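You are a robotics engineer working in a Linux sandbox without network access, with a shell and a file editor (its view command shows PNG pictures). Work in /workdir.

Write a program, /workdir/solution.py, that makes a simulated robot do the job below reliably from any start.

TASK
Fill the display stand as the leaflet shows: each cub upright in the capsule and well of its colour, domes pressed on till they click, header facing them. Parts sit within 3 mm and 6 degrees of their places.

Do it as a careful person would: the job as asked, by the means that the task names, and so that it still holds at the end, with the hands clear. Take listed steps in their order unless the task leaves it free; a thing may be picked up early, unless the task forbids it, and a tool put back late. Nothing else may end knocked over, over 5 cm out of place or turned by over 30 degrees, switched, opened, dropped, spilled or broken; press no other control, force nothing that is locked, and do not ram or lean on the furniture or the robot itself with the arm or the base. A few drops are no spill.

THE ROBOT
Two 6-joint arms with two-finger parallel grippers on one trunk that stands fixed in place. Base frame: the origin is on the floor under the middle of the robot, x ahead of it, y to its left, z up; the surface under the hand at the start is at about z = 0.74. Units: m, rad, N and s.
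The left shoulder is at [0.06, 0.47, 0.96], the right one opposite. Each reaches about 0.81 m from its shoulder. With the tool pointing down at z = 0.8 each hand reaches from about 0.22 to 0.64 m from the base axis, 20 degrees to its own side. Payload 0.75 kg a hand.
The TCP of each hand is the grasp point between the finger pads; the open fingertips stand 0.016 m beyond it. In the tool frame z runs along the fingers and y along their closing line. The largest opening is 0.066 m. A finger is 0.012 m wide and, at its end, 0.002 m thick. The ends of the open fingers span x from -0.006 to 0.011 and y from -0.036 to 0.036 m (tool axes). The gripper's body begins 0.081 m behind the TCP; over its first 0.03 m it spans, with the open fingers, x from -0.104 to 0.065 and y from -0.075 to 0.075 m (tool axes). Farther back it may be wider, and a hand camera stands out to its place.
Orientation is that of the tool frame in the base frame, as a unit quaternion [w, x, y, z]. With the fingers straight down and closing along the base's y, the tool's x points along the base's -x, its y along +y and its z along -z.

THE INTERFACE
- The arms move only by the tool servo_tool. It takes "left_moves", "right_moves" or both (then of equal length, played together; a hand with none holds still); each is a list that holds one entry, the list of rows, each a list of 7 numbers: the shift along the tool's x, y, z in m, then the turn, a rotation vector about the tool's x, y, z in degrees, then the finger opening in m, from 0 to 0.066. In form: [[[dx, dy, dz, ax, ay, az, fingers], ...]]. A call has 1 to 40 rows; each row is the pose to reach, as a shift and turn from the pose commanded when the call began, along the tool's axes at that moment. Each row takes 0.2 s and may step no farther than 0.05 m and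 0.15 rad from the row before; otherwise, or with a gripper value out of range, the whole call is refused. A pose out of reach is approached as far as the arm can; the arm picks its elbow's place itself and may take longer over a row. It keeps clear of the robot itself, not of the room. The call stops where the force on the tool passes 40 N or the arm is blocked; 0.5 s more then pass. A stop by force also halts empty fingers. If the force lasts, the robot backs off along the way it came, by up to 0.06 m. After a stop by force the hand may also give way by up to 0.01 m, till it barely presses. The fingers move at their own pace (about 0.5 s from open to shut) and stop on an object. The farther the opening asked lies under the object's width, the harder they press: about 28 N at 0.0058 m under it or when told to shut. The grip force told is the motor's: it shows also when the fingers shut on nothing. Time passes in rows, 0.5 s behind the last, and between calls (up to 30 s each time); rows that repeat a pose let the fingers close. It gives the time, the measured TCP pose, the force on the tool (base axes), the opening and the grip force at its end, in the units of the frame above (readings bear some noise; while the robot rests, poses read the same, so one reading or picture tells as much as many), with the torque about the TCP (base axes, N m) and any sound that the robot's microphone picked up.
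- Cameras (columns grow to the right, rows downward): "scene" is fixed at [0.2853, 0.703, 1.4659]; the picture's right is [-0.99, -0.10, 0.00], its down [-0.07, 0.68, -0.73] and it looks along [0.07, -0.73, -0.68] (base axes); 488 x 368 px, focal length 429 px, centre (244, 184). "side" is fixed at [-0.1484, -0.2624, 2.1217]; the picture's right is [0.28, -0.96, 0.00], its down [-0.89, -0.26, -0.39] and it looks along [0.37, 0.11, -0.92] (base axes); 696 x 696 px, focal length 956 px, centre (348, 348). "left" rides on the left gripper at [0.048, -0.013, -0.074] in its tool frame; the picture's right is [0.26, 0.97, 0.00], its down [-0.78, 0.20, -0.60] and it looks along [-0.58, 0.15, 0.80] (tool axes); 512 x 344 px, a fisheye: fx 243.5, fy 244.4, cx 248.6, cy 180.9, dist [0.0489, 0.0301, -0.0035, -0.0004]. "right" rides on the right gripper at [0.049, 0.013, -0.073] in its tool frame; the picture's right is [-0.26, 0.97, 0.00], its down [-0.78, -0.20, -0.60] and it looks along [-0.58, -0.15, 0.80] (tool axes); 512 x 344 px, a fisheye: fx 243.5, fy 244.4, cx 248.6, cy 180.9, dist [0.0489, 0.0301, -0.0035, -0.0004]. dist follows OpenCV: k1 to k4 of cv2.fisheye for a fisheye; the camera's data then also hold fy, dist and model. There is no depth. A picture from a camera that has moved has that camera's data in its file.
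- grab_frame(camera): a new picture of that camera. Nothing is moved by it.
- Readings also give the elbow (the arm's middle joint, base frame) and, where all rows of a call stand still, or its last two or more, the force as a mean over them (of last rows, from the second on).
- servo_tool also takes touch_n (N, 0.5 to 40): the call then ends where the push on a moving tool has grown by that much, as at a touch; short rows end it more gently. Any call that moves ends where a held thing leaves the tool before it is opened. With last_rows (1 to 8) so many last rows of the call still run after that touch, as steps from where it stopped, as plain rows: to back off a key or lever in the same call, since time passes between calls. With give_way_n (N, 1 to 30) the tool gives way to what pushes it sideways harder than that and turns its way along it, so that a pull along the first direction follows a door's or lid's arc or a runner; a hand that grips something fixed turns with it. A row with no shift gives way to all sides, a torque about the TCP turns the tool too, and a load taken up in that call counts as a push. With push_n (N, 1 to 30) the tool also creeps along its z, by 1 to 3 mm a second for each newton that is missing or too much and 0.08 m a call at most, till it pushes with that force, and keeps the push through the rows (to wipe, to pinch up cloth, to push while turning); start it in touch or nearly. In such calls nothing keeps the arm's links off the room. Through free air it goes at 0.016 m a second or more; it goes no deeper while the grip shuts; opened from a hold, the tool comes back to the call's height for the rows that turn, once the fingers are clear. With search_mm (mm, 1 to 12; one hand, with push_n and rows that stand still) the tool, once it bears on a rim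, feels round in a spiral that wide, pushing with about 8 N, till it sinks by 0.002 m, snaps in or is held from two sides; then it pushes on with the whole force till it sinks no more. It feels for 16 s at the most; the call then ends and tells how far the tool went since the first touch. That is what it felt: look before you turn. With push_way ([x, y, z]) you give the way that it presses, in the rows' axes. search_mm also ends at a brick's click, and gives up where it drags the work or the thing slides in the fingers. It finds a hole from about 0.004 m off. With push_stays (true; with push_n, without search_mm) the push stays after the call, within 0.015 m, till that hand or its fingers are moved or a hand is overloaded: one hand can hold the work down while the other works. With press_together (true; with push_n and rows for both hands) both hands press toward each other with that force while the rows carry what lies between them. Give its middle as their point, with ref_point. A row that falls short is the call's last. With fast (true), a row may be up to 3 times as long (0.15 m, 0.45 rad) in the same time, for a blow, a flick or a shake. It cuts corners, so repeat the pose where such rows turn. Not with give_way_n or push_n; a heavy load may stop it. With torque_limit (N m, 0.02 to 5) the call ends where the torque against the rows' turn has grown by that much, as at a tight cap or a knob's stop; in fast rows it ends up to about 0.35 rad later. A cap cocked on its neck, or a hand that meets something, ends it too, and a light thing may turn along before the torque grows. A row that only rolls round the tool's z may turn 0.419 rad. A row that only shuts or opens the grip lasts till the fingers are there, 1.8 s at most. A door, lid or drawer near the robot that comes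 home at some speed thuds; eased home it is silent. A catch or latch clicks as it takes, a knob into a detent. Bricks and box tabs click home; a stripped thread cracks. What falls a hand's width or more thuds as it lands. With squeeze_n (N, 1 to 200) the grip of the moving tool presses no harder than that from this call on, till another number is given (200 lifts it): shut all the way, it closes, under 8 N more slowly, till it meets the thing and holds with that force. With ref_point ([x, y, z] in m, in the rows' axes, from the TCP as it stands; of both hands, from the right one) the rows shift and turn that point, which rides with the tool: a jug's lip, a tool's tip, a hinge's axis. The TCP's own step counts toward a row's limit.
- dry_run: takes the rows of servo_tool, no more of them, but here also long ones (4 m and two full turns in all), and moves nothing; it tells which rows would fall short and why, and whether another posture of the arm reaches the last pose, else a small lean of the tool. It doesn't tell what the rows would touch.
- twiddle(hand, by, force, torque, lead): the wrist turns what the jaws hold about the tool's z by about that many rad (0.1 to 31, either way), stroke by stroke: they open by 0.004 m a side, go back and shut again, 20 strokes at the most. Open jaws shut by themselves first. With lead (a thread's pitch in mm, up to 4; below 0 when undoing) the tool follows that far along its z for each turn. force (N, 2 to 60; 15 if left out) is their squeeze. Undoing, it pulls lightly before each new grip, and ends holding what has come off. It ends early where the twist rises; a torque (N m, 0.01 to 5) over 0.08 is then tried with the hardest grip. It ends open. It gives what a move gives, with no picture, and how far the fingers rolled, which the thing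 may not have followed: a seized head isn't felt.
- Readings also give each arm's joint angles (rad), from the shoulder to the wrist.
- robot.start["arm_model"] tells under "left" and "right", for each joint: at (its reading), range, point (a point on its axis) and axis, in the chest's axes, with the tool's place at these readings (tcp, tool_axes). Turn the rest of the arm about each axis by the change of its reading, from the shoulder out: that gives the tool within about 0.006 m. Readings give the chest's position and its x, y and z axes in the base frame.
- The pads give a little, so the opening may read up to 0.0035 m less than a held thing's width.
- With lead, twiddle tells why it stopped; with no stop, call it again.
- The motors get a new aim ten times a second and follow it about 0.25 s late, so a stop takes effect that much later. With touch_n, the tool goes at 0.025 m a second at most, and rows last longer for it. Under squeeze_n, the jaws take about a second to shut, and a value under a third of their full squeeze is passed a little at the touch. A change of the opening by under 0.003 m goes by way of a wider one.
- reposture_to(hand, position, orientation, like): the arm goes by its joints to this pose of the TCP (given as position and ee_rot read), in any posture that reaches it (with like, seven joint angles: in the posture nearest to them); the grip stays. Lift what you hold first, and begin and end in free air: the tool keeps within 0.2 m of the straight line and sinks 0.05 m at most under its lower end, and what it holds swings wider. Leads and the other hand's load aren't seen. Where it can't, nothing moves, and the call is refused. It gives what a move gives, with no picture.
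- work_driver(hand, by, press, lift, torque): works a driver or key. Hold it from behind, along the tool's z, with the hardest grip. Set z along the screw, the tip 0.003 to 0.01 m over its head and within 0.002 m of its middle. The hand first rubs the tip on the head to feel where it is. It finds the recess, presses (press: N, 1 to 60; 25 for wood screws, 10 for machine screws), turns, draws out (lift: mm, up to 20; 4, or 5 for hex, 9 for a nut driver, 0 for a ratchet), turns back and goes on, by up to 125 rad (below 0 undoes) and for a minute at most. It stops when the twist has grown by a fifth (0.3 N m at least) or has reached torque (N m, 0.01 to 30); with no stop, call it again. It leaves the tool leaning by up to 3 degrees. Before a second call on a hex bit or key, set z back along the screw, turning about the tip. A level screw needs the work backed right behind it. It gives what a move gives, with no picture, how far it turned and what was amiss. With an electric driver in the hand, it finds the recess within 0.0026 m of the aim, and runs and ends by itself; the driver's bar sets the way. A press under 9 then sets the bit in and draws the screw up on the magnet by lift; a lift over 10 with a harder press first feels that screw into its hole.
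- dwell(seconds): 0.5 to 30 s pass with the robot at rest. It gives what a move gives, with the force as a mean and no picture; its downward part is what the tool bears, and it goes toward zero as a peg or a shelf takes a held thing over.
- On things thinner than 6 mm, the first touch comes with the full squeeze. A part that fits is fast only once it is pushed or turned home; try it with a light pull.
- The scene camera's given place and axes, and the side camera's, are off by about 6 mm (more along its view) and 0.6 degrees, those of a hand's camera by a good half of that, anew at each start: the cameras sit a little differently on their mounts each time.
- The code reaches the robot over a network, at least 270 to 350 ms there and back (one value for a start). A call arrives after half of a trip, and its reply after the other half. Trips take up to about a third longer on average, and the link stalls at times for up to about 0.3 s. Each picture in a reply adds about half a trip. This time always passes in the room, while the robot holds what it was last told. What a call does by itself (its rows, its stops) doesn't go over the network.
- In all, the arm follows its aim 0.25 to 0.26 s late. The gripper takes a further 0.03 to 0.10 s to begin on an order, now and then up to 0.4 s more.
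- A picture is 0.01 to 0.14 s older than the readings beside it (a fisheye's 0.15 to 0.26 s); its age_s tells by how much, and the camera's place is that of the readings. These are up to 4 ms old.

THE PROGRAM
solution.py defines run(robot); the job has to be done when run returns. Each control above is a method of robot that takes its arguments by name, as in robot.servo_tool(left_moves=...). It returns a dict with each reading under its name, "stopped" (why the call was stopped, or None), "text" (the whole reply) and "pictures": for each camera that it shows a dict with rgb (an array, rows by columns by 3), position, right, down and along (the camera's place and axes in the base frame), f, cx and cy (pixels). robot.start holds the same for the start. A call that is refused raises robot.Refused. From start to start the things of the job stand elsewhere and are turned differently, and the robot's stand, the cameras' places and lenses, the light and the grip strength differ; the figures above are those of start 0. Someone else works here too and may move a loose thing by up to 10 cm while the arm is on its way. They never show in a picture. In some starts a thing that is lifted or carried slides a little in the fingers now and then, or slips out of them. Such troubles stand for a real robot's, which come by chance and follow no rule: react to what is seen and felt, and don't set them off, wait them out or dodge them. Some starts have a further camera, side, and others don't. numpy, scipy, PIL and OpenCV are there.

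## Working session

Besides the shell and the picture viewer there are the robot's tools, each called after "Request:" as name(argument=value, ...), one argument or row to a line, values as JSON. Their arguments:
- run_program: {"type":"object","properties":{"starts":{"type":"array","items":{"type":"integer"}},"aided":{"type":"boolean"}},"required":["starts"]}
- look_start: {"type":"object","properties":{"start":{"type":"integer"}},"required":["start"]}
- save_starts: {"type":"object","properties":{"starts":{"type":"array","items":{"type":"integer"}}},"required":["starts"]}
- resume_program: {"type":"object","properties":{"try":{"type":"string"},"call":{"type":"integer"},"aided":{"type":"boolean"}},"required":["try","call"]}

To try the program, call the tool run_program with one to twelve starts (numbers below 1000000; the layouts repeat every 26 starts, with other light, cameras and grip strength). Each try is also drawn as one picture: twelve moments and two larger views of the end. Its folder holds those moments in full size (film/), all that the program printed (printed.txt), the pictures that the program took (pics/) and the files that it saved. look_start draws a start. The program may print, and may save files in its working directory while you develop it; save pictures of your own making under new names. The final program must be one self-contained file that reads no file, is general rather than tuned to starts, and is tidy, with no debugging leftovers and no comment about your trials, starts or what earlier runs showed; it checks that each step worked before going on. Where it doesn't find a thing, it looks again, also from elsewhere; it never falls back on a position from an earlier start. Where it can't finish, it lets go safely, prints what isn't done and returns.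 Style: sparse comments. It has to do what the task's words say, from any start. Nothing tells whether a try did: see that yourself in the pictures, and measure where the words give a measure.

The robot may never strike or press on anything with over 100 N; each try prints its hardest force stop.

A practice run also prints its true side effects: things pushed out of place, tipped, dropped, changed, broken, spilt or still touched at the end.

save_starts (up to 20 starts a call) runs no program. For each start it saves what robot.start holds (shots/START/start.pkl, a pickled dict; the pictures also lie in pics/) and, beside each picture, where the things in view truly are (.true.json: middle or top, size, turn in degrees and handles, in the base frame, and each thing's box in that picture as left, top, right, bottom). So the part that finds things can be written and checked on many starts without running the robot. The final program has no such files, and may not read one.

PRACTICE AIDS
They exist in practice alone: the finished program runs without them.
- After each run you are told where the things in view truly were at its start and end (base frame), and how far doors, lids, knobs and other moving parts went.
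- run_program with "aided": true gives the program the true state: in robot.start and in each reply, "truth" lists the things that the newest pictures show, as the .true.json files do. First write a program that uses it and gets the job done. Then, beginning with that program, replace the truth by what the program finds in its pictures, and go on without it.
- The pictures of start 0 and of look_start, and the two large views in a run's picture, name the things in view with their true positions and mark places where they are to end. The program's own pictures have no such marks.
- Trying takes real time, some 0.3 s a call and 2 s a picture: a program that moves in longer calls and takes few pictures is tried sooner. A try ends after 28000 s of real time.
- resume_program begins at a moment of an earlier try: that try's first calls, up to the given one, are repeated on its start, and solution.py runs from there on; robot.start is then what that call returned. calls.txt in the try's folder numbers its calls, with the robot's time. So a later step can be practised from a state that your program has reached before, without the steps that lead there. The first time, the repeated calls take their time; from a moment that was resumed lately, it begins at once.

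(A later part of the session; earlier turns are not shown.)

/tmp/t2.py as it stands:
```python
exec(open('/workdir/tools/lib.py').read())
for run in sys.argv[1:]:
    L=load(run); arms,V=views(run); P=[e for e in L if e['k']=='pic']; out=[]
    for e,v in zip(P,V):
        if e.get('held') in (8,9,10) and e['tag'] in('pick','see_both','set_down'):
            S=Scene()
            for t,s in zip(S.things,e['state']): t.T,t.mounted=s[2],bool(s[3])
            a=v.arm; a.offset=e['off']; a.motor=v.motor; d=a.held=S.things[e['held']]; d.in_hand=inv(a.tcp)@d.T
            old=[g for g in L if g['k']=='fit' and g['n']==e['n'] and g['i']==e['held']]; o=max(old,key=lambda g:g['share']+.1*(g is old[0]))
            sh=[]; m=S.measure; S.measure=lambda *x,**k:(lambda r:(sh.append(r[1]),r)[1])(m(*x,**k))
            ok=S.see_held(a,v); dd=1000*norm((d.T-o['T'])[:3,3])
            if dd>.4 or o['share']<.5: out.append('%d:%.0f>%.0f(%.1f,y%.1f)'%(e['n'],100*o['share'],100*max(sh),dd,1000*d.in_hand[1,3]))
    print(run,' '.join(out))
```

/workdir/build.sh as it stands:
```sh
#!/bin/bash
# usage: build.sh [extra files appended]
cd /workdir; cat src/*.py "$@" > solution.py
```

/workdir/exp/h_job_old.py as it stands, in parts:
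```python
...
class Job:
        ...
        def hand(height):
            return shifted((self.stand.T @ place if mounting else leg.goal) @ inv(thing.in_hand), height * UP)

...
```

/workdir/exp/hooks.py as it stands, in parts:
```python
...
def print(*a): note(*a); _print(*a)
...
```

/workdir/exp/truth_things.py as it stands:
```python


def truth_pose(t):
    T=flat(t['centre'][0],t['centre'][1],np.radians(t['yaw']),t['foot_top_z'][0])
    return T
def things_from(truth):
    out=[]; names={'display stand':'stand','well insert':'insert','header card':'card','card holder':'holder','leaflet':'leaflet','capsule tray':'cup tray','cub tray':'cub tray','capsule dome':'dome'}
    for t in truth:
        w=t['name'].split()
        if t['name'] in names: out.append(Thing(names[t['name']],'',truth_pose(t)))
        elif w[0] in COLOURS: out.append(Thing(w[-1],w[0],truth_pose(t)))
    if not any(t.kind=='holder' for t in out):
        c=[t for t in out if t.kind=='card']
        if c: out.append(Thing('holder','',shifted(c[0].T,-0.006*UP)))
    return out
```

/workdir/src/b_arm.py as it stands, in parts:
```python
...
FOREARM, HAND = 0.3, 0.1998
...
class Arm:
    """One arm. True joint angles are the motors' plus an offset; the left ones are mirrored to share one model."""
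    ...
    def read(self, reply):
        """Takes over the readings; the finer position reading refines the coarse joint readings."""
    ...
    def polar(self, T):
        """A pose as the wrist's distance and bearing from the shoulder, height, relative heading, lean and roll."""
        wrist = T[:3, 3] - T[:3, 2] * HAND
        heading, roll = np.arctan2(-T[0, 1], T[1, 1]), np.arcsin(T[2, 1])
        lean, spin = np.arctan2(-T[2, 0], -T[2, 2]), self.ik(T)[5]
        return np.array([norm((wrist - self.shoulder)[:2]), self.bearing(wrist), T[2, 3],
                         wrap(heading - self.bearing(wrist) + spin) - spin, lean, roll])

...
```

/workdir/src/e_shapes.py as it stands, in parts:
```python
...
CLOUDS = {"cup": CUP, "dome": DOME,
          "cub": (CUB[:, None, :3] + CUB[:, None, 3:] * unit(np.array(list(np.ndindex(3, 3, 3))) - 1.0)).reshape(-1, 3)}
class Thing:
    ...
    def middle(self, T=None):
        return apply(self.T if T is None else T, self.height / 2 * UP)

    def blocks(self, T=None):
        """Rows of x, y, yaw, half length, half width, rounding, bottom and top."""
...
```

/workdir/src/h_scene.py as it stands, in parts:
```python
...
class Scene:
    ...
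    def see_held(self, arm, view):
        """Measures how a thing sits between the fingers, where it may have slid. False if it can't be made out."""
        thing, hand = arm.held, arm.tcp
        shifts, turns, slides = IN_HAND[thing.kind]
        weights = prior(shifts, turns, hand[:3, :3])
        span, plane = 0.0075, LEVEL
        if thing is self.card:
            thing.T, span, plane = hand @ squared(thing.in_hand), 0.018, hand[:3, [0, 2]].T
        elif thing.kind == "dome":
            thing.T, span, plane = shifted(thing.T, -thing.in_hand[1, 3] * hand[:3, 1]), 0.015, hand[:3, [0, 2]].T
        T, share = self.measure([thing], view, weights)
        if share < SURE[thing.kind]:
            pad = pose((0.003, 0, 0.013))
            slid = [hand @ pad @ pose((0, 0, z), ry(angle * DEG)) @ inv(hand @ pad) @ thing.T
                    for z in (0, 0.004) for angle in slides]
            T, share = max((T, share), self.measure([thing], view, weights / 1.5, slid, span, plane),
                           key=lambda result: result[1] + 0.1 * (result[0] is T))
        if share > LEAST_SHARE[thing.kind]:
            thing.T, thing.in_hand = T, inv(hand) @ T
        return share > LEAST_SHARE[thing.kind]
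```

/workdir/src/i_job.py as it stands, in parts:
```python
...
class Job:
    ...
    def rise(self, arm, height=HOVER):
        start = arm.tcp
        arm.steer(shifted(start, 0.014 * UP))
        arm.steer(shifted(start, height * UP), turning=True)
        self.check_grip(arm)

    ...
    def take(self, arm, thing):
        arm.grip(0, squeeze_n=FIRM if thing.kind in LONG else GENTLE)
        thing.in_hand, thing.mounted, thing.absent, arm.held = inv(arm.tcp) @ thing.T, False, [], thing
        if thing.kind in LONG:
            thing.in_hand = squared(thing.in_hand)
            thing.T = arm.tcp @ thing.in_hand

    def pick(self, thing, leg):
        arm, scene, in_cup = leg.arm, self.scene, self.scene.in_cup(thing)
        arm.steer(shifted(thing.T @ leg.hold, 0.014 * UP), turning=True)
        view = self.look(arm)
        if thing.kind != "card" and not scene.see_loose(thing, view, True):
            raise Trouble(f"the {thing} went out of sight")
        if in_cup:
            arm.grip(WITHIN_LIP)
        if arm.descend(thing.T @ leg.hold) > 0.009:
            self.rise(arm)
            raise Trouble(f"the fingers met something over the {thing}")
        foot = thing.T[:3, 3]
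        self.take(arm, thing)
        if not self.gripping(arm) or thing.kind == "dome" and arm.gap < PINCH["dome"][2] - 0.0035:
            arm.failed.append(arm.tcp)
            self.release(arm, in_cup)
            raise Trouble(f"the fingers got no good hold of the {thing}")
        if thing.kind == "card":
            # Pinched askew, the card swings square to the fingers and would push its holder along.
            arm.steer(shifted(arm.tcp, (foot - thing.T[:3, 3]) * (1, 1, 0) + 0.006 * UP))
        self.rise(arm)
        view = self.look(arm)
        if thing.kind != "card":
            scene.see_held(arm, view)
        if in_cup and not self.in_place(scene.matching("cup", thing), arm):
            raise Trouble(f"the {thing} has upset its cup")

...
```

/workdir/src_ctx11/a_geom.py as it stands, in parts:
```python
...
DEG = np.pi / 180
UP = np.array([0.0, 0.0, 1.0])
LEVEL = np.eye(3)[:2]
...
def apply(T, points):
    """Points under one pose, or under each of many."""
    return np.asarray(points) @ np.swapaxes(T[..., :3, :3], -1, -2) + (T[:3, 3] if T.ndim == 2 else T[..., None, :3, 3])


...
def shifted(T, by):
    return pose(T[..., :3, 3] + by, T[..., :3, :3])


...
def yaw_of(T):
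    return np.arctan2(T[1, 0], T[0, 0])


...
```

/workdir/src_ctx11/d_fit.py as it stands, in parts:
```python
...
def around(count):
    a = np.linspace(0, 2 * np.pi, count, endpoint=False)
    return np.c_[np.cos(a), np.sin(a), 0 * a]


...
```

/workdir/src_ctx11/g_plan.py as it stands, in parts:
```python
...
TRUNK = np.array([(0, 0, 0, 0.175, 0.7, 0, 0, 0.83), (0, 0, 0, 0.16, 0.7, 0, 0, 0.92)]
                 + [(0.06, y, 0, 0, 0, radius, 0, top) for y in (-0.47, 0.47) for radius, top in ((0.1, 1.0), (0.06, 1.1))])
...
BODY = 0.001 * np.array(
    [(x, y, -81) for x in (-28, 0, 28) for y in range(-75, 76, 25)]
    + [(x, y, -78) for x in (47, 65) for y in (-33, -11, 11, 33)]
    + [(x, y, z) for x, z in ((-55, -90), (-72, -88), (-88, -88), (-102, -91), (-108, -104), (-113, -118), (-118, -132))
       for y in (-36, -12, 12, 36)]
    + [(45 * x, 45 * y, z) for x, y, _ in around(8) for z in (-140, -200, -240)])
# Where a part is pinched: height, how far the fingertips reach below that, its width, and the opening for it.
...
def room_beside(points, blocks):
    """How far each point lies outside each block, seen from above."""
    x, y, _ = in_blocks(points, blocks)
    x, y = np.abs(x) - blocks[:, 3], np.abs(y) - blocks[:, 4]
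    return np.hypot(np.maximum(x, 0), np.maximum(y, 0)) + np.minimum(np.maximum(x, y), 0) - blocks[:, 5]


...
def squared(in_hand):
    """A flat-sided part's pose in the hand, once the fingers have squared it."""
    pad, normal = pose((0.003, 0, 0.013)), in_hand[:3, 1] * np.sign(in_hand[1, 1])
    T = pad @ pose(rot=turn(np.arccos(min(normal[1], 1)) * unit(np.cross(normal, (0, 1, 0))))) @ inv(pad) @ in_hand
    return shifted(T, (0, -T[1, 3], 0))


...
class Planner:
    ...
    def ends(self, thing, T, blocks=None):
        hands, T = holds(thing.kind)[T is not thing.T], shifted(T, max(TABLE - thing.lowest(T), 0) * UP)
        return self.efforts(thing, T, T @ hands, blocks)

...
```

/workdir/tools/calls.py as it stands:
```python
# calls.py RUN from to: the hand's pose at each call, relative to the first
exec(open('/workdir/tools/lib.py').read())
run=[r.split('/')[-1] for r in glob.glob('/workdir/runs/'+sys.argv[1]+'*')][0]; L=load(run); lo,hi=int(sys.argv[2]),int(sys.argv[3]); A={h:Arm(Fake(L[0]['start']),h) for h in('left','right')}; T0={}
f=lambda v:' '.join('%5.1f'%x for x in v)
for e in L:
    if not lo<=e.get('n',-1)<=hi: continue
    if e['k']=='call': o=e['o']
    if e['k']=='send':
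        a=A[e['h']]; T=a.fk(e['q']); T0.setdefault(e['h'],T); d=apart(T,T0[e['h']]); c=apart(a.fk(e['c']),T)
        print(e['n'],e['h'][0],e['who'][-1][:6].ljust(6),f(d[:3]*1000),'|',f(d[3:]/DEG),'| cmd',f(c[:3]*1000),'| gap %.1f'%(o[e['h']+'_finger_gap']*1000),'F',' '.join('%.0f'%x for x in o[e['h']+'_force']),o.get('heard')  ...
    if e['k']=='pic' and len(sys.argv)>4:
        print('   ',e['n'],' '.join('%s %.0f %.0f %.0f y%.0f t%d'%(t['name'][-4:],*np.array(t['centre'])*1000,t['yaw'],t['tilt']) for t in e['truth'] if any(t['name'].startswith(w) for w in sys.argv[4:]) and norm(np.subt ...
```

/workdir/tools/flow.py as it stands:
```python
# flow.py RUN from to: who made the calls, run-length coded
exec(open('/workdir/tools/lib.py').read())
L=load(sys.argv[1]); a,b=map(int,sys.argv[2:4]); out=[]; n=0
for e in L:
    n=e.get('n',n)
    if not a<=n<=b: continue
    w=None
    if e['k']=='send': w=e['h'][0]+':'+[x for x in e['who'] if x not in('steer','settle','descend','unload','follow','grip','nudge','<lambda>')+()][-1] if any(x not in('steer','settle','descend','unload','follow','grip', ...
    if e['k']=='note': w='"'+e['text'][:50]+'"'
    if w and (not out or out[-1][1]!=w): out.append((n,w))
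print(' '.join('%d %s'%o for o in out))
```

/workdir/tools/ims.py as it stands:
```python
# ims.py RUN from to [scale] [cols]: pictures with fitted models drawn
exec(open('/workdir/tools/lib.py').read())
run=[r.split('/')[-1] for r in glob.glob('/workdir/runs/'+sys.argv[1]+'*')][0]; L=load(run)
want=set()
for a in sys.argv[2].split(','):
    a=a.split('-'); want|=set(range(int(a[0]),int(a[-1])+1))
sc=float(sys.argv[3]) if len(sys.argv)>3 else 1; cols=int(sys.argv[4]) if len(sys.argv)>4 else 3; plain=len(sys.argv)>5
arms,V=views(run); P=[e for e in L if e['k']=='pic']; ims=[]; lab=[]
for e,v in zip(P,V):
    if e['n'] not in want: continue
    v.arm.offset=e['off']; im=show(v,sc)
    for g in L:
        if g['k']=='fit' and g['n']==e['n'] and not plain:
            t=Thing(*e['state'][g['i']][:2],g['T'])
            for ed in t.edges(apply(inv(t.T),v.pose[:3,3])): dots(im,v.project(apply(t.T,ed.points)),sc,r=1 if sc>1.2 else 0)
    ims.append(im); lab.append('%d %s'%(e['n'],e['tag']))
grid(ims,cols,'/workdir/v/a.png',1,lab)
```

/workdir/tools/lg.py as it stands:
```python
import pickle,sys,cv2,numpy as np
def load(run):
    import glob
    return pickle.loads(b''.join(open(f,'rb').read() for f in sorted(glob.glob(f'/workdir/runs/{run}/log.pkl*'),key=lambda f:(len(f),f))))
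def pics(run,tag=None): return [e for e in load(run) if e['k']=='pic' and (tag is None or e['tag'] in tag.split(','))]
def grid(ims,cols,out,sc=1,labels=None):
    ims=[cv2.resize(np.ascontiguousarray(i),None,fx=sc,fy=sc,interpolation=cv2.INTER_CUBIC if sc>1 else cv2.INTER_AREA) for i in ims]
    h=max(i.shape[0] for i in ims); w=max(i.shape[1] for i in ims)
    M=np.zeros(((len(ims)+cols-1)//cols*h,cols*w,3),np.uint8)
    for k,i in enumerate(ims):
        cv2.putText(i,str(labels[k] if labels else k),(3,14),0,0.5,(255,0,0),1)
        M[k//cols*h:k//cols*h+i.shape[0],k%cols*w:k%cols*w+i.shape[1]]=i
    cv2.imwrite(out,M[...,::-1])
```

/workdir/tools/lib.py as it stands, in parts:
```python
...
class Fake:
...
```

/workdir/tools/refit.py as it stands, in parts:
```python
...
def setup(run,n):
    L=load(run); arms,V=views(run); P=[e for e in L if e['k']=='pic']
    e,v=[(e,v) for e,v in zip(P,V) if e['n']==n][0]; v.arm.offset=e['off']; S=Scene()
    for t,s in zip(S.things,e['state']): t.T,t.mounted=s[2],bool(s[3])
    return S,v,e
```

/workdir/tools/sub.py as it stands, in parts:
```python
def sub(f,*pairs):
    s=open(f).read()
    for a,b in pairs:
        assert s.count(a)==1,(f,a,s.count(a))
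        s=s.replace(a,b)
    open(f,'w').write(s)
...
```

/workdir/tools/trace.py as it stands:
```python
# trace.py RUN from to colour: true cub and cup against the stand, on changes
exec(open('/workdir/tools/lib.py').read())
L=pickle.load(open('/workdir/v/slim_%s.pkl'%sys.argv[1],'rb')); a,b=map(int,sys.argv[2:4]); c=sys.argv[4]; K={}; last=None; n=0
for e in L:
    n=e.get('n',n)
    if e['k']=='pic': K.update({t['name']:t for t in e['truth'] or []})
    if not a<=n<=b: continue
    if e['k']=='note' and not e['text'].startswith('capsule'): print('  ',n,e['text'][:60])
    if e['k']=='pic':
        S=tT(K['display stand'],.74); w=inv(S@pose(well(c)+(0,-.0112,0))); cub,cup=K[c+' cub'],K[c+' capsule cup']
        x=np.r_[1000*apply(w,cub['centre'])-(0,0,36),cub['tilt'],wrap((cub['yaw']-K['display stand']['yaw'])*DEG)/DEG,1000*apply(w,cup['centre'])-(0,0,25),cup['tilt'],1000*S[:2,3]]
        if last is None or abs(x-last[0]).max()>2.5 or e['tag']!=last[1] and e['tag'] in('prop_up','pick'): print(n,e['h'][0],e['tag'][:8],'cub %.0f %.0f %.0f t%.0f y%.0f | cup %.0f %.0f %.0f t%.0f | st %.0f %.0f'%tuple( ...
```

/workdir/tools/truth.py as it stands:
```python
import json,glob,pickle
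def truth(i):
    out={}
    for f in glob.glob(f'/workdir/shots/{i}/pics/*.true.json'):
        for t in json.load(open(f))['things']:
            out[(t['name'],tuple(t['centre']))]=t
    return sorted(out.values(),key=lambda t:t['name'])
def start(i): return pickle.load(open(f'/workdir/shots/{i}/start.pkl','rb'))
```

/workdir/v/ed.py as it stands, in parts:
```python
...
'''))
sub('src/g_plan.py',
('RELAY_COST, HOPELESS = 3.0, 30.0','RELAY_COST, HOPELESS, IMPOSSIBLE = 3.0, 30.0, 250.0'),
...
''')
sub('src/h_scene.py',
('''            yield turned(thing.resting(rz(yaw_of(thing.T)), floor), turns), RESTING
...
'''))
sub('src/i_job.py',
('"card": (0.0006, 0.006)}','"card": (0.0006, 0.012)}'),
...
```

```bash
cd /workdir && export OMP_NUM_THREADS=1 && python3 tools/flow.py 040_start64 240 330; python3 tools/calls.py 040_start64 262 312 "yellow cub" | cut -c1-150 | head -48; python3 tools/trace.py 040_start69 300 420 blue | head -40;  python3 tools/ims.py 040_start64 263,265,292,303 1 2
```

```text
240 l:sink 242 l:put_in 243 l:glide 248 l:sink 251 l:release 255 l:rise 257 "placed blue cub [ 1.   1.5  1.  -2.1]" 260 l:travel 265 l:pick 271 l:rise 272 "the fingers met something over the yellow cub" 274 l:travel 276 l:pick 282 l:rise 283 "the fingers met something over the yellow cub" 285 l:travel 286 r:travel 290 l:travel 292 l:pick 298 l:rise 299 "the fingers met something over the yellow cub" 301 l:travel 302 r:travel 310 r:pick 314 r:take 315 r:rise 318 r:travel 320 r:set_down 323 r:release 325 r:rise 328 r:travel 330 r:pick
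263 l follow   0.0   0.0   0.0 |   0.0   0.0   0.0 | cmd   0.0  -1.2  -0.8 | gap 39.5 F -16 15 2  
    264 
265 l steer   -2.2  -2.3 -32.8 |  -0.6  -1.4   1.2 | cmd  -3.1   1.2  -6.3 | gap 39.5 F 3 -2 4  
    266  cub 590 51 758 y29 t0
267 l steer   -2.4  -8.4 -36.5 |  -0.8  -2.6  -0.0 | cmd   2.2  14.2 -18.5 | gap 39.5 F -12 6 11  
268 l unload  -1.7  -7.6 -34.9 |  -0.4  -2.4   0.1 | cmd   1.6  -0.1   6.2 | gap 39.5 F -8 7 0  
269 l steer   -1.5 -11.9 -34.1 |  -1.3  -3.9  -1.1 | cmd   3.4  14.6  -5.9 | gap 39.5 F 10 -13 2  
270 l unload  -1.5 -10.3 -34.2 |  -0.8  -3.7  -1.1 | cmd   2.2  -0.9   8.0 | gap 39.5 F -6 6 0  
271 l steer    0.8 -11.6 -18.1 |  -0.3  -3.1  -0.8 | cmd   3.0  -3.0  17.4 | gap 39.5 F -4 4 -5  
272 l steer   -1.3 -10.3  10.7 |  -1.1  -3.8  -1.0 | cmd   0.2   0.0  13.5 | gap 39.5 F 17 -15 -4  
274 l follow  -6.4  -3.8  -1.3 | -72.0  39.7 152.5 | cmd   0.4   5.3  -5.1 | gap 39.5 F 0 -1 4  
    275 
276 l steer   -4.1   2.6 -33.9 | -70.7  39.7 151.9 | cmd  -0.1   4.8  -6.2 | gap 39.5 F -2 -0 3  
    277  cub 590 51 758 y29 t0
278 l steer   -4.4  -5.6 -34.9 | -71.4  41.0 150.0 | cmd  -0.5  12.6 -21.0 | gap 39.5 F -8 3 12  
279 l unload  -5.1  -6.6 -34.5 | -71.0  41.3 149.9 | cmd   2.3   0.5   7.3 | gap 39.5 F -2 1 -1  
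280 l steer   -2.9  -9.2 -32.2 | -73.2  43.3 147.3 | cmd   1.3  16.1 -15.4 | gap 39.5 F 9 -12 7  
281 l unload  -4.3  -9.8 -32.0 | -72.6  43.4 147.4 | cmd   3.0   0.2   7.5 | gap 39.5 F -10 6 -0  
282 l steer   -3.4 -10.2 -17.6 | -71.3  42.8 148.5 | cmd   5.7  -0.9  20.9 | gap 39.5 F 2 -2 -6  
283 l steer   -1.9 -10.3  16.8 | -72.3  43.2 147.4 | cmd   3.3   0.2  17.1 | gap 39.5 F 6 -5 -4  
285 l follow -334.2 431.5 210.9 |   2.7  27.8  19.2 | cmd  -0.8   0.8   0.7 | gap 65.7 F 6 2 3  
286 r follow   0.0   0.0   0.0 |   0.0   0.0   0.0 | cmd  -2.7   4.9   4.7 | gap 40.2 F -18 -15 4  
    287 
288 r follow -323.7 -534.1 215.4 | -18.8  47.6 -42.6 | cmd  -3.0  -2.4  -1.1 | gap 66.1 F 6 0 3  
290 l follow  -7.5   0.4   1.7 | -70.4  37.0 150.6 | cmd  -1.4   0.8  -3.7 | gap 40.8 F -5 5 3  
    291 
292 l steer   -1.0   1.8 -31.7 | -70.5  40.1 151.6 | cmd   0.6   4.8  -4.8 | gap 40.8 F 0 -2 2  
    293  cub 590 51 758 y29 t0
294 l steer   -6.6 -10.3 -35.4 | -71.9  42.1 149.1 | cmd   2.4  19.4 -21.3 | gap 40.8 F 4 -7 8  
295 l unload  -7.5 -10.7 -35.1 | -71.7  42.1 149.2 | cmd   1.9   0.9   6.6 | gap 40.8 F 6 -5 -3  
296 l steer   -8.0 -13.8 -33.1 | -72.9  44.4 146.7 | cmd   6.7  20.6 -11.9 | gap 40.8 F 10 -14 6  
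297 l unload  -9.6 -13.6 -33.3 | -72.4  44.2 147.0 | cmd   2.5   0.3   7.1 | gap 40.8 F -5 4 -1  
298 l steer   -9.2 -14.0 -18.1 | -71.1  43.6 147.9 | cmd   5.6  -0.9  19.5 | gap 40.8 F 0 -1 -6  
299 l steer   -7.2 -14.9  18.0 | -72.2  44.4 146.5 | cmd   2.8   0.8  13.2 | gap 40.8 F 4 -3 -3  
301 l follow -334.3 432.0 210.5 |   2.7  27.9  19.2 | cmd  -0.7   0.3   1.1 | gap 65.8 F 6 2 4  
302 r follow  -0.2   0.5   0.3 |   0.0  -0.1   0.5 | cmd  -2.3   4.3   4.7 | gap 39.2 F -17 -16 5  
    303 
305 r follow -11.7  -0.1  -0.2 |  81.8 105.5 -111.4 | cmd   0.6  -1.2   3.9 | gap 39.2 F -18 -14 3  
    306 
308 r follow  -7.4   2.0   5.6 |   1.1  -0.0  11.0 | cmd   0.8  -0.1   4.1 | gap 39.2 F -17 -12 4  
    309 
310 r steer   -5.2  -1.2 -21.9 |   3.4  -2.2   8.1 | cmd  -7.6   2.5  -4.1 | gap 39.2 F 3 1 3  
    311  cub 587 49 758 y29 t0
312 r steer   -7.9   0.0 -42.0 |   2.7  -1.8   8.2 | cmd  -4.5   4.8   4.5 | gap 39.2 F -13 -8 8  
301 l see_both cub 1 -4 9 t3 y-1 | cup -1 -1 0 t0 | st 499 -77
304 l see_both cub -1 -4 4 t5 y-1 | cup -1 -1 0 t0 | st 499 -77
309 l see_both cub -0 -4 8 t4 y0 | cup -1 -1 0 t0 | st 499 -77
312 l see_both cub -2 -4 4 t6 y0 | cup -1 -1 0 t0 | st 500 -78
317 l see_both cub 1 -3 6 t5 y0 | cup -1 -1 0 t0 | st 500 -78
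321 l see_both cub -0 -4 10 t4 y-1 | cup -1 -1 0 t0 | st 500 -78
326 l see_both cub -1 -4 2 t8 y0 | cup -1 -2 1 t2 | st 500 -78
333 l check cub -3 -3 1 t16 y-1 | cup -1 -1 0 t0 | st 500 -78
   333 placed blue cub [ 3.5  1.8 12.  -0.3]
   333 the blue cub does not sit right
349 r pick cub -3 -3 1 t16 y-1 | cup -1 -1 0 t0 | st 500 -78
355 r pick cub 0 -3 47 t1 y-3 | cup -0 0 1 t0 | st 500 -78
   356 placed blue cup [ 0.1  0.   1.1 -0. ]
358 r see_both cub -5 -6 47 t3 y0 | cup -0 0 1 t0 | st 500 -78
361 r see_both cub -1 -4 21 t3 y0 | cup -0 0 1 t0 | st 500 -78
363 r see_both cub -1 -3 9 t5 y0 | cup -0 0 1 t0 | st 500 -78
366 r see_both cub 1 -2 1 t12 y1 | cup -1 -1 0 t0 | st 500 -78
   373 placed blue cub [2.3 1.7 7.  3.8]
   373 the blue cub does not sit right
377 r pick cub 1 -2 1 t10 y3 | cup -1 -1 0 t0 | st 500 -78
385 r pick cub 1 -2 46 t2 y3 | cup -0 0 0 t0 | st 500 -78
   386 placed blue cup [ 0.   0.   0.3 -0. ]
388 r see_both cub -2 -1 34 t3 y-1 | cup -0 0 0 t0 | st 500 -78
391 r see_both cub 1 -4 25 t4 y-1 | cup -0 0 0 t0 | st 500 -78
394 r see_both cub 0 -1 9 t4 y1 | cup -0 0 0 t0 | st 500 -78
397 r see_both cub 1 -1 0 t2 y1 | cup 0 -1 0 t0 | st 500 -78
   404 placed blue cub [ 1.4  1.6  0.6 -0.4]
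```

View /workdir/v/a.png

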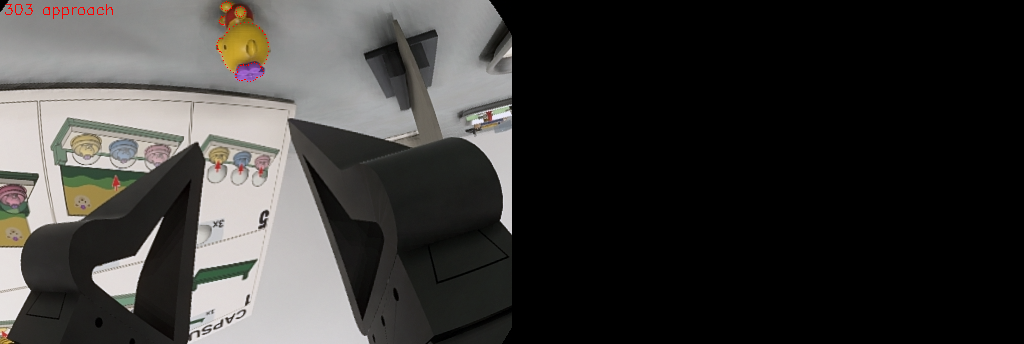

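```bash
cd /workdir && export OMP_NUM_THREADS=1 && python3 - <<'EOF'
import sys; sys.path.insert(0,'tools')
from sub import *
sub('src/h_scene.py',
('''        span, plane = 0.0075, LEVEL
        if thing is self.card:
            thing.T, span, plane = hand @ squared(thing.in_hand), 0.018, hand[:3, [0, 2]].T
        elif thing.kind == "dome":
            thing.T, span, plane = shifted(thing.T, -thing.in_hand[1, 3] * hand[:3, 1]), 0.015, hand[:3, [0, 2]].T
''','''        span, plane = (0.018, hand[:3, [0, 2]].T) if thing.kind in ("card", "dome") else (0.0075, LEVEL)
        if thing is self.card:
            thing.T = hand @ squared(thing.in_hand)
'''))
sub('src/i_job.py',
('''            thing.in_hand = squared(thing.in_hand)
            thing.T = arm.tcp @ thing.in_hand
''','''            thing.in_hand = squared(thing.in_hand)
        elif thing.kind == "dome":
            thing.in_hand[1, 3] = 0
        thing.T = arm.tcp @ thing.in_hand
'''),
('''> 0.009:
            self.rise(arm)
''','''> 0.009:
            arm.failed.append(arm.tcp)
            self.rise(arm)
'''),
('the fingers met something over the','the hand met something over the'))
EOF
./build.sh exp/hooks.py exp/e11.py
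cat > /tmp/t3.py <<'EOF'
exec(open('/workdir/tools/refit.py').read())
for n in (266,277):
    S,v,e=setup('040_start64',n); a=v.arm; a.motor=v.motor; T=shifted(a.tcp,-.003*UP)
    print(n,'lean %.0f'%(a.polar(T)[4]/DEG),'wrist',(T[:3,3]-HAND*T[:3,2]).round(3))
    P=apply(T,BODY); print(' lowest body',BODY[P[:,2].argmin()],P[P[:,2].argmin()].round(3))
    for t in S.things:
        if t.T is None: continue
        b=t.blocks(); r=np.maximum(room_beside(P,b),P[:,2:]-b[:,7])
        if r.min()<.03: k=r.min(1).argmin(); print('  ',t,'%.0f'%(1000*r.min()),BODY[k],P[k].round(3),t.middle().round(3),'%.0f'%(yaw_of(t.T)/DEG))
EOF
python3 /tmp/t3.py; python3 tools/ims.py 040_start64 266,277 1 2;  python3 /tmp/t2.py 040_start22 037_start21 040_start69; cat tools/meet.py | head -5; grep -n "side" exp/hooks.py | head
```

```text
266 lean 31 wrist [0.49  0.088 0.958]
 lowest body [ 0.065  0.033 -0.078] [0.508 0.114 0.82 ]
   card 3 [ 0.028  0.05  -0.081] [0.543 0.119 0.841] [0.557 0.213 0.801] -102
277 lean -31 wrist [0.497 0.107 0.957]
 lowest body [-0.102 -0.036 -0.091] [0.488 0.155 0.811]
   card 6 [-0.028 -0.025 -0.081] [0.541 0.109 0.841] [0.557 0.213 0.801] -102
040_start22 525:38>47(1.0,y-0.7) 529:62>62(0.9,y-1.2) 531:58>54(1.2,y-0.8) 534:48>48(0.7,y-0.7) 571:11>39(8.0,y-1.7) 573:11>46(13.3,y-4.3) 582:17>40(9.9,y-1.9) 585:26>39(7.5,y-2.2) 587:37>33(9.8,y-2.7) 590:41>41(0.0,y4.7) 592:39>42(0.0,y2.8) 594:40>46(0.0,y2.8) 597:29>54(18.6,y2.0) 636:37>38(0.0,y-0.8)
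037_start21 288:45>45(0.0,y0.2) 313:42>46(0.0,y1.1)
040_start69 530:48>46(0.1,y-0.4) 565:45>50(0.0,y0.0)
# meet.py RUNglob: distance between the two arms at calls where they are near
exec(open('/workdir/tools/lib.py').read())
def fore(a):
    T,q=a.tcp,a.motor+a.offset
    w,e=T[:3,3]-HAND*T[:3,2],a.shoulder+UPPER_ARM*(rz(q[0])@ry(q[1]+ELBOW_BEND))[:,2]
25:    LOG.append(dict(k='pic',n=self.robot.n,h=arm.side,cam=arm.side,q=arm.motor,off=arm.offset.copy(),tag=[f.name for f in traceback.extract_stack()[:-1] if f.name not in('<lambda>',)][-1],pic=o['pictures'][arm.side],g=arm.gap,truth=o.get('truth'),state=_state(self),held=self.scene.things.index(arm.held) if arm.held else None))
38:    LOG.append(dict(k='steer',n=self.robot.n,h=self.side,d=d,w=w,ok=r,gap=self.gap,who=traceback.extract_stack()[-2].name))
44:    LOG.append(dict(k='glide',n=self.robot.n,h=self.side,d=d,w=w,tries=self.robot.n-n,who=traceback.extract_stack()[-2].name,what=str(self.held)))
49:    LOG.append(dict(k='sink',n=self.robot.n,h=self.side,d0=d0,d=d,w=w,what=str(self.held)))
64:    LOG.append(dict(k='send',n=self.robot.n,h=self.side,c=self.ik(self.command),q=self.motor,q0=before,ok=r,who=[f.name for f in traceback.extract_stack()[:-1]][-3:]))
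```

View /workdir/v/a.png

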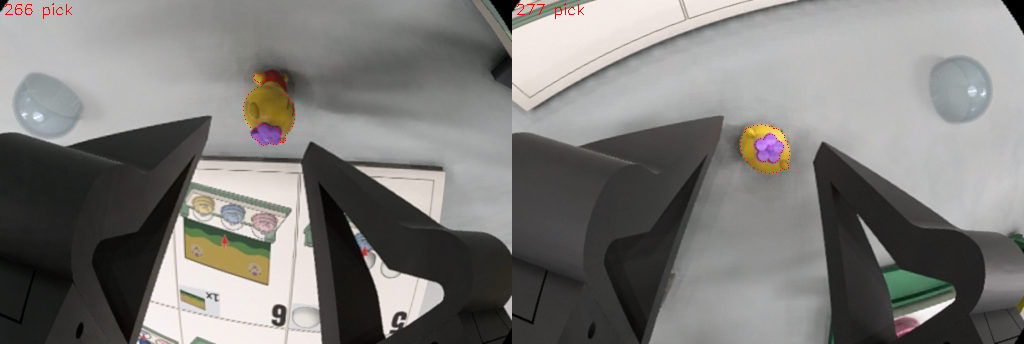

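```bash
cd /workdir && export OMP_NUM_THREADS=1 && python3 - <<'EOF'
import sys; sys.path.insert(0,'tools')
from sub import *
sub('src/g_plan.py',
('''    [(x, y, -81) for x in (-28, 0, 28) for y in range(-75, 76, 25)]
''','''    [(x, y, -81) for x in (-28, 0, 28) for y in range(-75, 76, 25)]
    + [(x, y, -100) for x in (-28, 28) for y in range(-63, 64, 25)]
'''),
('''for x, y, _ in around(8) for z in (-140, -200, -240)])''','''for k, z in enumerate((-120, -140, -170, -200, -240)) for x, y, _ in around(16)[k % 2::2]])'''))
EOF
./build.sh exp/hooks.py exp/e11.py; python3 /tmp/t3.py; time tools/mk.sh $(seq 0 25)
```

```text
266 lean 31 wrist [0.49  0.088 0.958]
 lowest body [ 0.065  0.033 -0.078] [0.508 0.114 0.82 ]
   card 1 [ 0.028  0.062 -0.1  ] [0.538 0.134 0.857] [0.557 0.213 0.801] -102
277 lean -31 wrist [0.497 0.107 0.957]
 lowest body [-0.102 -0.036 -0.091] [0.488 0.155 0.811]
   card 1 [-0.028 -0.038 -0.1  ] [0.539 0.126 0.857] [0.557 0.213 0.801] -102
 1 0 n 417 slack 0.98 bcubL4 ycubL23 ycubL7 legs 15 36s -22/0 -22/0 -22/0 -22/0 75/90 -30/90 -30/0
 1 2 n 351 slack 0.94 ycubL4 legs 12 26s -22/0 -38/0 -22/0 -22/0
 1 4 n 421 slack 0.94 pcupR4 pcubL15 bdomR5 ydomR4 carL7 passl99 legs 16 34s 15/50 -22/0 -15/0 -22/0
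 1 6 n 378 slack 1.18 pcupR4 pdomR4 legs 13 23s -22/0 -22/0 -22/0
 1 8 n 408 slack -0.57 carL6 bcubL17 passl99 pdomR20 passr99 pdomL16 passl99 bdomL6 ydomR17 passr99 legs 16 38s -22/0 -15/0 -22/0
 1 10 n 382 slack -0.32 pcupR4 ycubL4 legs 13 31s 7/0 -22/0 -22/0 -22/0
 1 12 n 380 slack -0.65 pcubL4 ycubR20 legs 13 27s -22/0 -22/0 -30/0 53/20 -22/0
 1 14 n 392 slack -0.02 insL9 insR5 pcubR4 bcubL10 ycubL5 legs 14 32s -22/0 -22/0 -38/80 -30/0 -22/0
 1 16 n 389 slack 0.26 insR315 pushr179 bcubL8 carL5 passl99 legs 15 35s -22/0 -38/90 -22/0 -15/0
 1 18 n 361 slack -0.39 insR8 pushr119 bcubL6 legs 14 26s -30/0 -22/90 -22/0 -30/0
 1 20 n 395 slack -0.10 pcubL7 ycubL4 carL19 passl99 legs 14 34s -30/90 -22/0 -22/0 -22/0 -22/0
 1 22 n 505 slack -0.64 insR6 ycupR6 pcubL9 pcubR5 bcubL12 bcubR9 carL14 ycubL57 passl99 ycubL13 ycubL9 pdomR16 passr99 ydomR23 ydomL19 passl99 legs 21 43s -22/0 15/0 -22/0 -38/10 45/90 -7/0 -38/90
 1 24 n 369 slack 1.67 pcubR6 ycubL5 legs 13 26s -30/90 -22/0 -30/0 15/0 -22/0
 1 1 n 334 slack 0.68 f 109 fill/mount/put_i/line_  legs 11 28s -22/0 -22/0 -22/0
 1 3 n 378 slack 0.67 insL5 legs 13 24s -22/0 -22/0 -30/0 -30/0
 1 5 n 367 slack 0.07 insL5 bcubL9 ycubL12 carL13 passl99 legs 13 34s 0/0 -30/90 -30/80
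 1 7 n 389 slack -0.40 bcubL4 ycubR6 carL6 passl99 legs 14 36s -22/0 -22/0 -22/0 -30/10 -22/0
 1 9 n 377 slack -0.51 pcubR20 ycubL4 carL27 passl99 legs 14 27s 53/30 -22/0 -38/0 -22/0 -22/0
 1 11 n 382 slack -0.32 pcubL6 bcubL9 bcubR5 ycubL12 legs 13 38s -22/0 0/0 -15/0 15/0 -30/80
 1 13 n 380 slack 0.15 pcubL13 pcubL9 carL5 passl99 legs 13 32s -22/0 -38/10 -30/0 -22/0
 1 15 n 354 slack 1.28 bcubL8 legs 12 24s -22/0 -30/80 -22/0 -22/0
 1 17 n 465 slack -0.59 carL19 pcubL27 passl99 pcubR16 passr99 bcubL20 passl99 bcubL6 ycubL4 pdomR16 passr99 passl99 legs 20 47s -45/10 -22/0 -22/0 -22/0 -45/0 -30/0 -30/0
 1 19 n 386 slack -0.24 pcubL11 bcubL7 legs 14 27s -45/80 -22/0 15/0 -22/0 -22/0 -22/0
 1 21 n 352 slack -0.88 ycubL4 ydomR8 legs 12 26s -22/0 -38/0 -15/0 -22/0
 1 23 n 382 slack 0.27 ydomL5 bcupR4 legs 14 25s -22/0 -22/0 -30/0 -15/0
 1 25 n 394 slack 1.67 insR934 pushr309 pcubL6 bcubL5 ycubL7 legs 16 37s -22/90 -22/0 -38/0 -7/0 -22/10 -22/0
real	6m51.132s
user	12m59.338s
sys	0m25.398s
```

```bash
cd /workdir && export OMP_NUM_THREADS=1 && sed -i "s/for n in (266,277):/for n in (437,):/; s/040_start64/040_start22/; s/-.003\*UP/-.014*UP/" /tmp/t3.py && python3 /tmp/t3.py; python3 tools/calls.py 040_start22 430 444 "yellow cub" | cut -c1-140; grep -n "arms_near" -A12 tools/mock.py | tail -14 | cut -c1-220
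```

```text
437 lean 47 wrist [0.619 0.312 0.916]
 lowest body [ 0.065 -0.033 -0.078] [0.654 0.268 0.785]
   card 7 [ 0.045  0.    -0.17 ] [0.611 0.315 0.863] [0.608 0.273 0.801] -98
   holder 21 [ 0.065 -0.033 -0.078] [0.654 0.268 0.785] [0.608 0.273 0.752] -98
   leaflet 30 [-0.088 -0.036 -0.088] [0.744 0.236 0.905] [0.821 0.009 0.875] -94
430 l follow   0.0   0.0   0.0 |   0.0   0.0   0.0 | cmd   2.9   1.0   4.9 | gap 40.5 F -21 6 3  
    431  cub 764 267 758 y-110 t0
432 l follow  -1.4   2.5   6.4 |   0.2   0.5   2.2 | cmd   3.2  -0.4   4.9 | gap 40.5 F -20 5 4  
    433  cub 764 267 758 y-110 t0
434 l follow   0.7   1.1   6.0 |  -0.5  -2.1   2.9 | cmd   1.8   0.4   4.5 | gap 40.5 F -20 5 3  
    435  cub 764 267 758 y-110 t0
436 l steer    2.8   1.5 -20.1 |   0.2  -3.4   2.5 | cmd   1.3   0.0   3.8 | gap 40.5 F -13 5 5  
    437  cub 764 267 758 y-110 t0
438 l steer    2.0  -0.2 -34.4 |   0.2  -3.5   2.5 | cmd   0.6   0.8   2.5 | gap 40.5 F -10 4 6  
439 l steer    1.2  -0.1 -35.2 |   0.3  -3.2   2.5 | cmd   2.4   0.9   9.3 | gap 40.5 F -10 4 1  
440 l grip     2.4  -0.8 -33.1 |   0.1  -3.5   2.6 | cmd   1.1   1.6   7.2 | gap 24.6 F -3 2 1  
441 l steer    3.3  -1.3 -22.8 |   0.6  -2.0   2.5 | cmd   6.4   0.2  24.3 | gap 24.6 F -2 2 -4  
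442 l steer    3.2  -1.5  15.5 |  -0.2  -3.8   2.6 | cmd   4.1   3.1  23.3 | gap 24.6 F 24 -7 -6  
    443  cub 764 263 807 y-110 t1
444 l follow -366.1   6.0  11.6 |   4.7   2.2 -112.5 | cmd  -1.6   2.7  -3.8 | gap 24.6 F 1 0 4  
36:                arms_near(s)
37-                if s.held[h]: s.held[h][0].T=a.command@s.held[h][1]
38-            if text: a.command=a.fk(a.motor)
39-            o=rows[-1,6]
40-            if s.held[h] and o>s.gap[h]:
41-                t=s.held[h][0]; s.held[h]=None; t.T=shifted(t.T,(0.003 if t.lowest(t.T)>TABLE+.002 else TABLE-t.lowest(t.T))*UP)
42-            if not s.held[h]:
43-                s.gap[h]=o
44-                for t in s.world:
45-                    if t.kind in PINCH and o==0:
46-                        p=apply(inv(t.T)@a.command,(0.003,0,0.012))-PINCH[t.kind][0]*UP
47-                        if t.kind in('card','insert'): p[0]=max(abs(p[0])-.1,0)
48-                        if norm(p)<.008: s.held={k:None if v and v[0] is t else v for k,v in s.held.items()}; s.held[h]=(t,squared(inv(a.command)@t.T) if t.kind=='card' else inv(a.command)@t.T); s.gap[h]=PINCH[t.kind]
```

```bash
cd /workdir && export OMP_NUM_THREADS=1 && cat > /tmp/t4.py <<'EOF'
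exec(open('/workdir/tools/lib.py').read())
exec(open('/workdir/exp/truth_things.py').read())
for i in range(26):
    tt=pickle.load(open('/workdir/v/truth%d.pkl'%i,'rb')); W=things_from(tt); R=Fake(start(i)); arms=[Arm(R,h) for h in('left','right')]
    S=Scene(); S.things=W; S.card=[t for t in W if t.kind=='card'][0]; P=Planner(arms,S); out=[]
    for t in W:
        if t.kind in CLOUDS:
            rest=[o.blocks() for o in W if o not in (t,S.card)]
            a,b=(P.ends(t,t.T,bl).min() for bl in (P.blocks(t),np.concatenate([TRUNK]+rest)))
            if a>b+2: out.append('%s %.0f/%.0f'%(t,a,b))
    if out: print(i,out)
EOF
python3 /tmp/t4.py
```

```text
4 ['pink cub 5/0']
8 ['blue cub 122/0']
12 ['yellow cub 5/0']
17 ['pink cub 540/3']
22 ['yellow cub 319/3']
```

```bash
cd /workdir && export OMP_NUM_THREADS=1 && python3 - <<'EOF'
import sys; sys.path.insert(0,'tools')
from sub import *
sub('src/g_plan.py',
('''for k, z in enumerate((-120, -140, -170, -200, -240)) for x, y, _ in around(16)[k % 2::2]])''','''for x, y, _ in around(8) for z in (-120, -140, -200, -240)])'''))
EOF
./build.sh exp/hooks.py exp/e11.py; python3 /tmp/t4.py; tools/mk.sh 22 8 12 17; ls runs | grep -E "start(8|34|60)$"; for r in runs/*_start8 runs/*_start34; do echo $r; tail -3 $r/printed.txt; done 2>/dev/null | tail -12
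```

```text
4 ['pink cub 5/0']
8 ['blue cub 122/0']
12 ['yellow cub 5/0']
17 ['pink cub 540/3']
22 ['yellow cub 8/3']
 1 22 n 462 slack -0.64 insR6 ycupR6 pcubL9 pcubR5 bcubL12 bcubR9 ycubL29 ycubL9 ydomR7 carL14 passl99 legs 18 41s -22/0 15/0 -22/0 -38/10 45/90 -38/90
 1 12 n 380 slack -0.65 pcubL4 ycubR20 legs 13 28s -22/0 -22/0 -30/0 53/20 -22/0
 1 8 n 408 slack -0.57 carL6 bcubL17 passl99 pdomR20 passr99 pdomL16 passl99 bdomL6 ydomR17 passr99 legs 16 39s -22/0 -15/0 -22/0
 1 17 n 465 slack -0.59 carL19 pcubL27 passl99 pcubR16 passr99 bcubL20 passl99 bcubL6 ycubL4 pdomR16 passr99 passl99 legs 20 55s -45/10 -22/0 -22/0 -22/0 -45/0 -30/0 -30/0
027_start8
033_start8
runs/027_start8
the pink cub does not sit right
done
calls 516 cpu 195 t 1143.0
runs/033_start8
the blue cub does not sit right
done
calls 458 cpu 131 t 1107.7 MB 355
runs/*_start34
```

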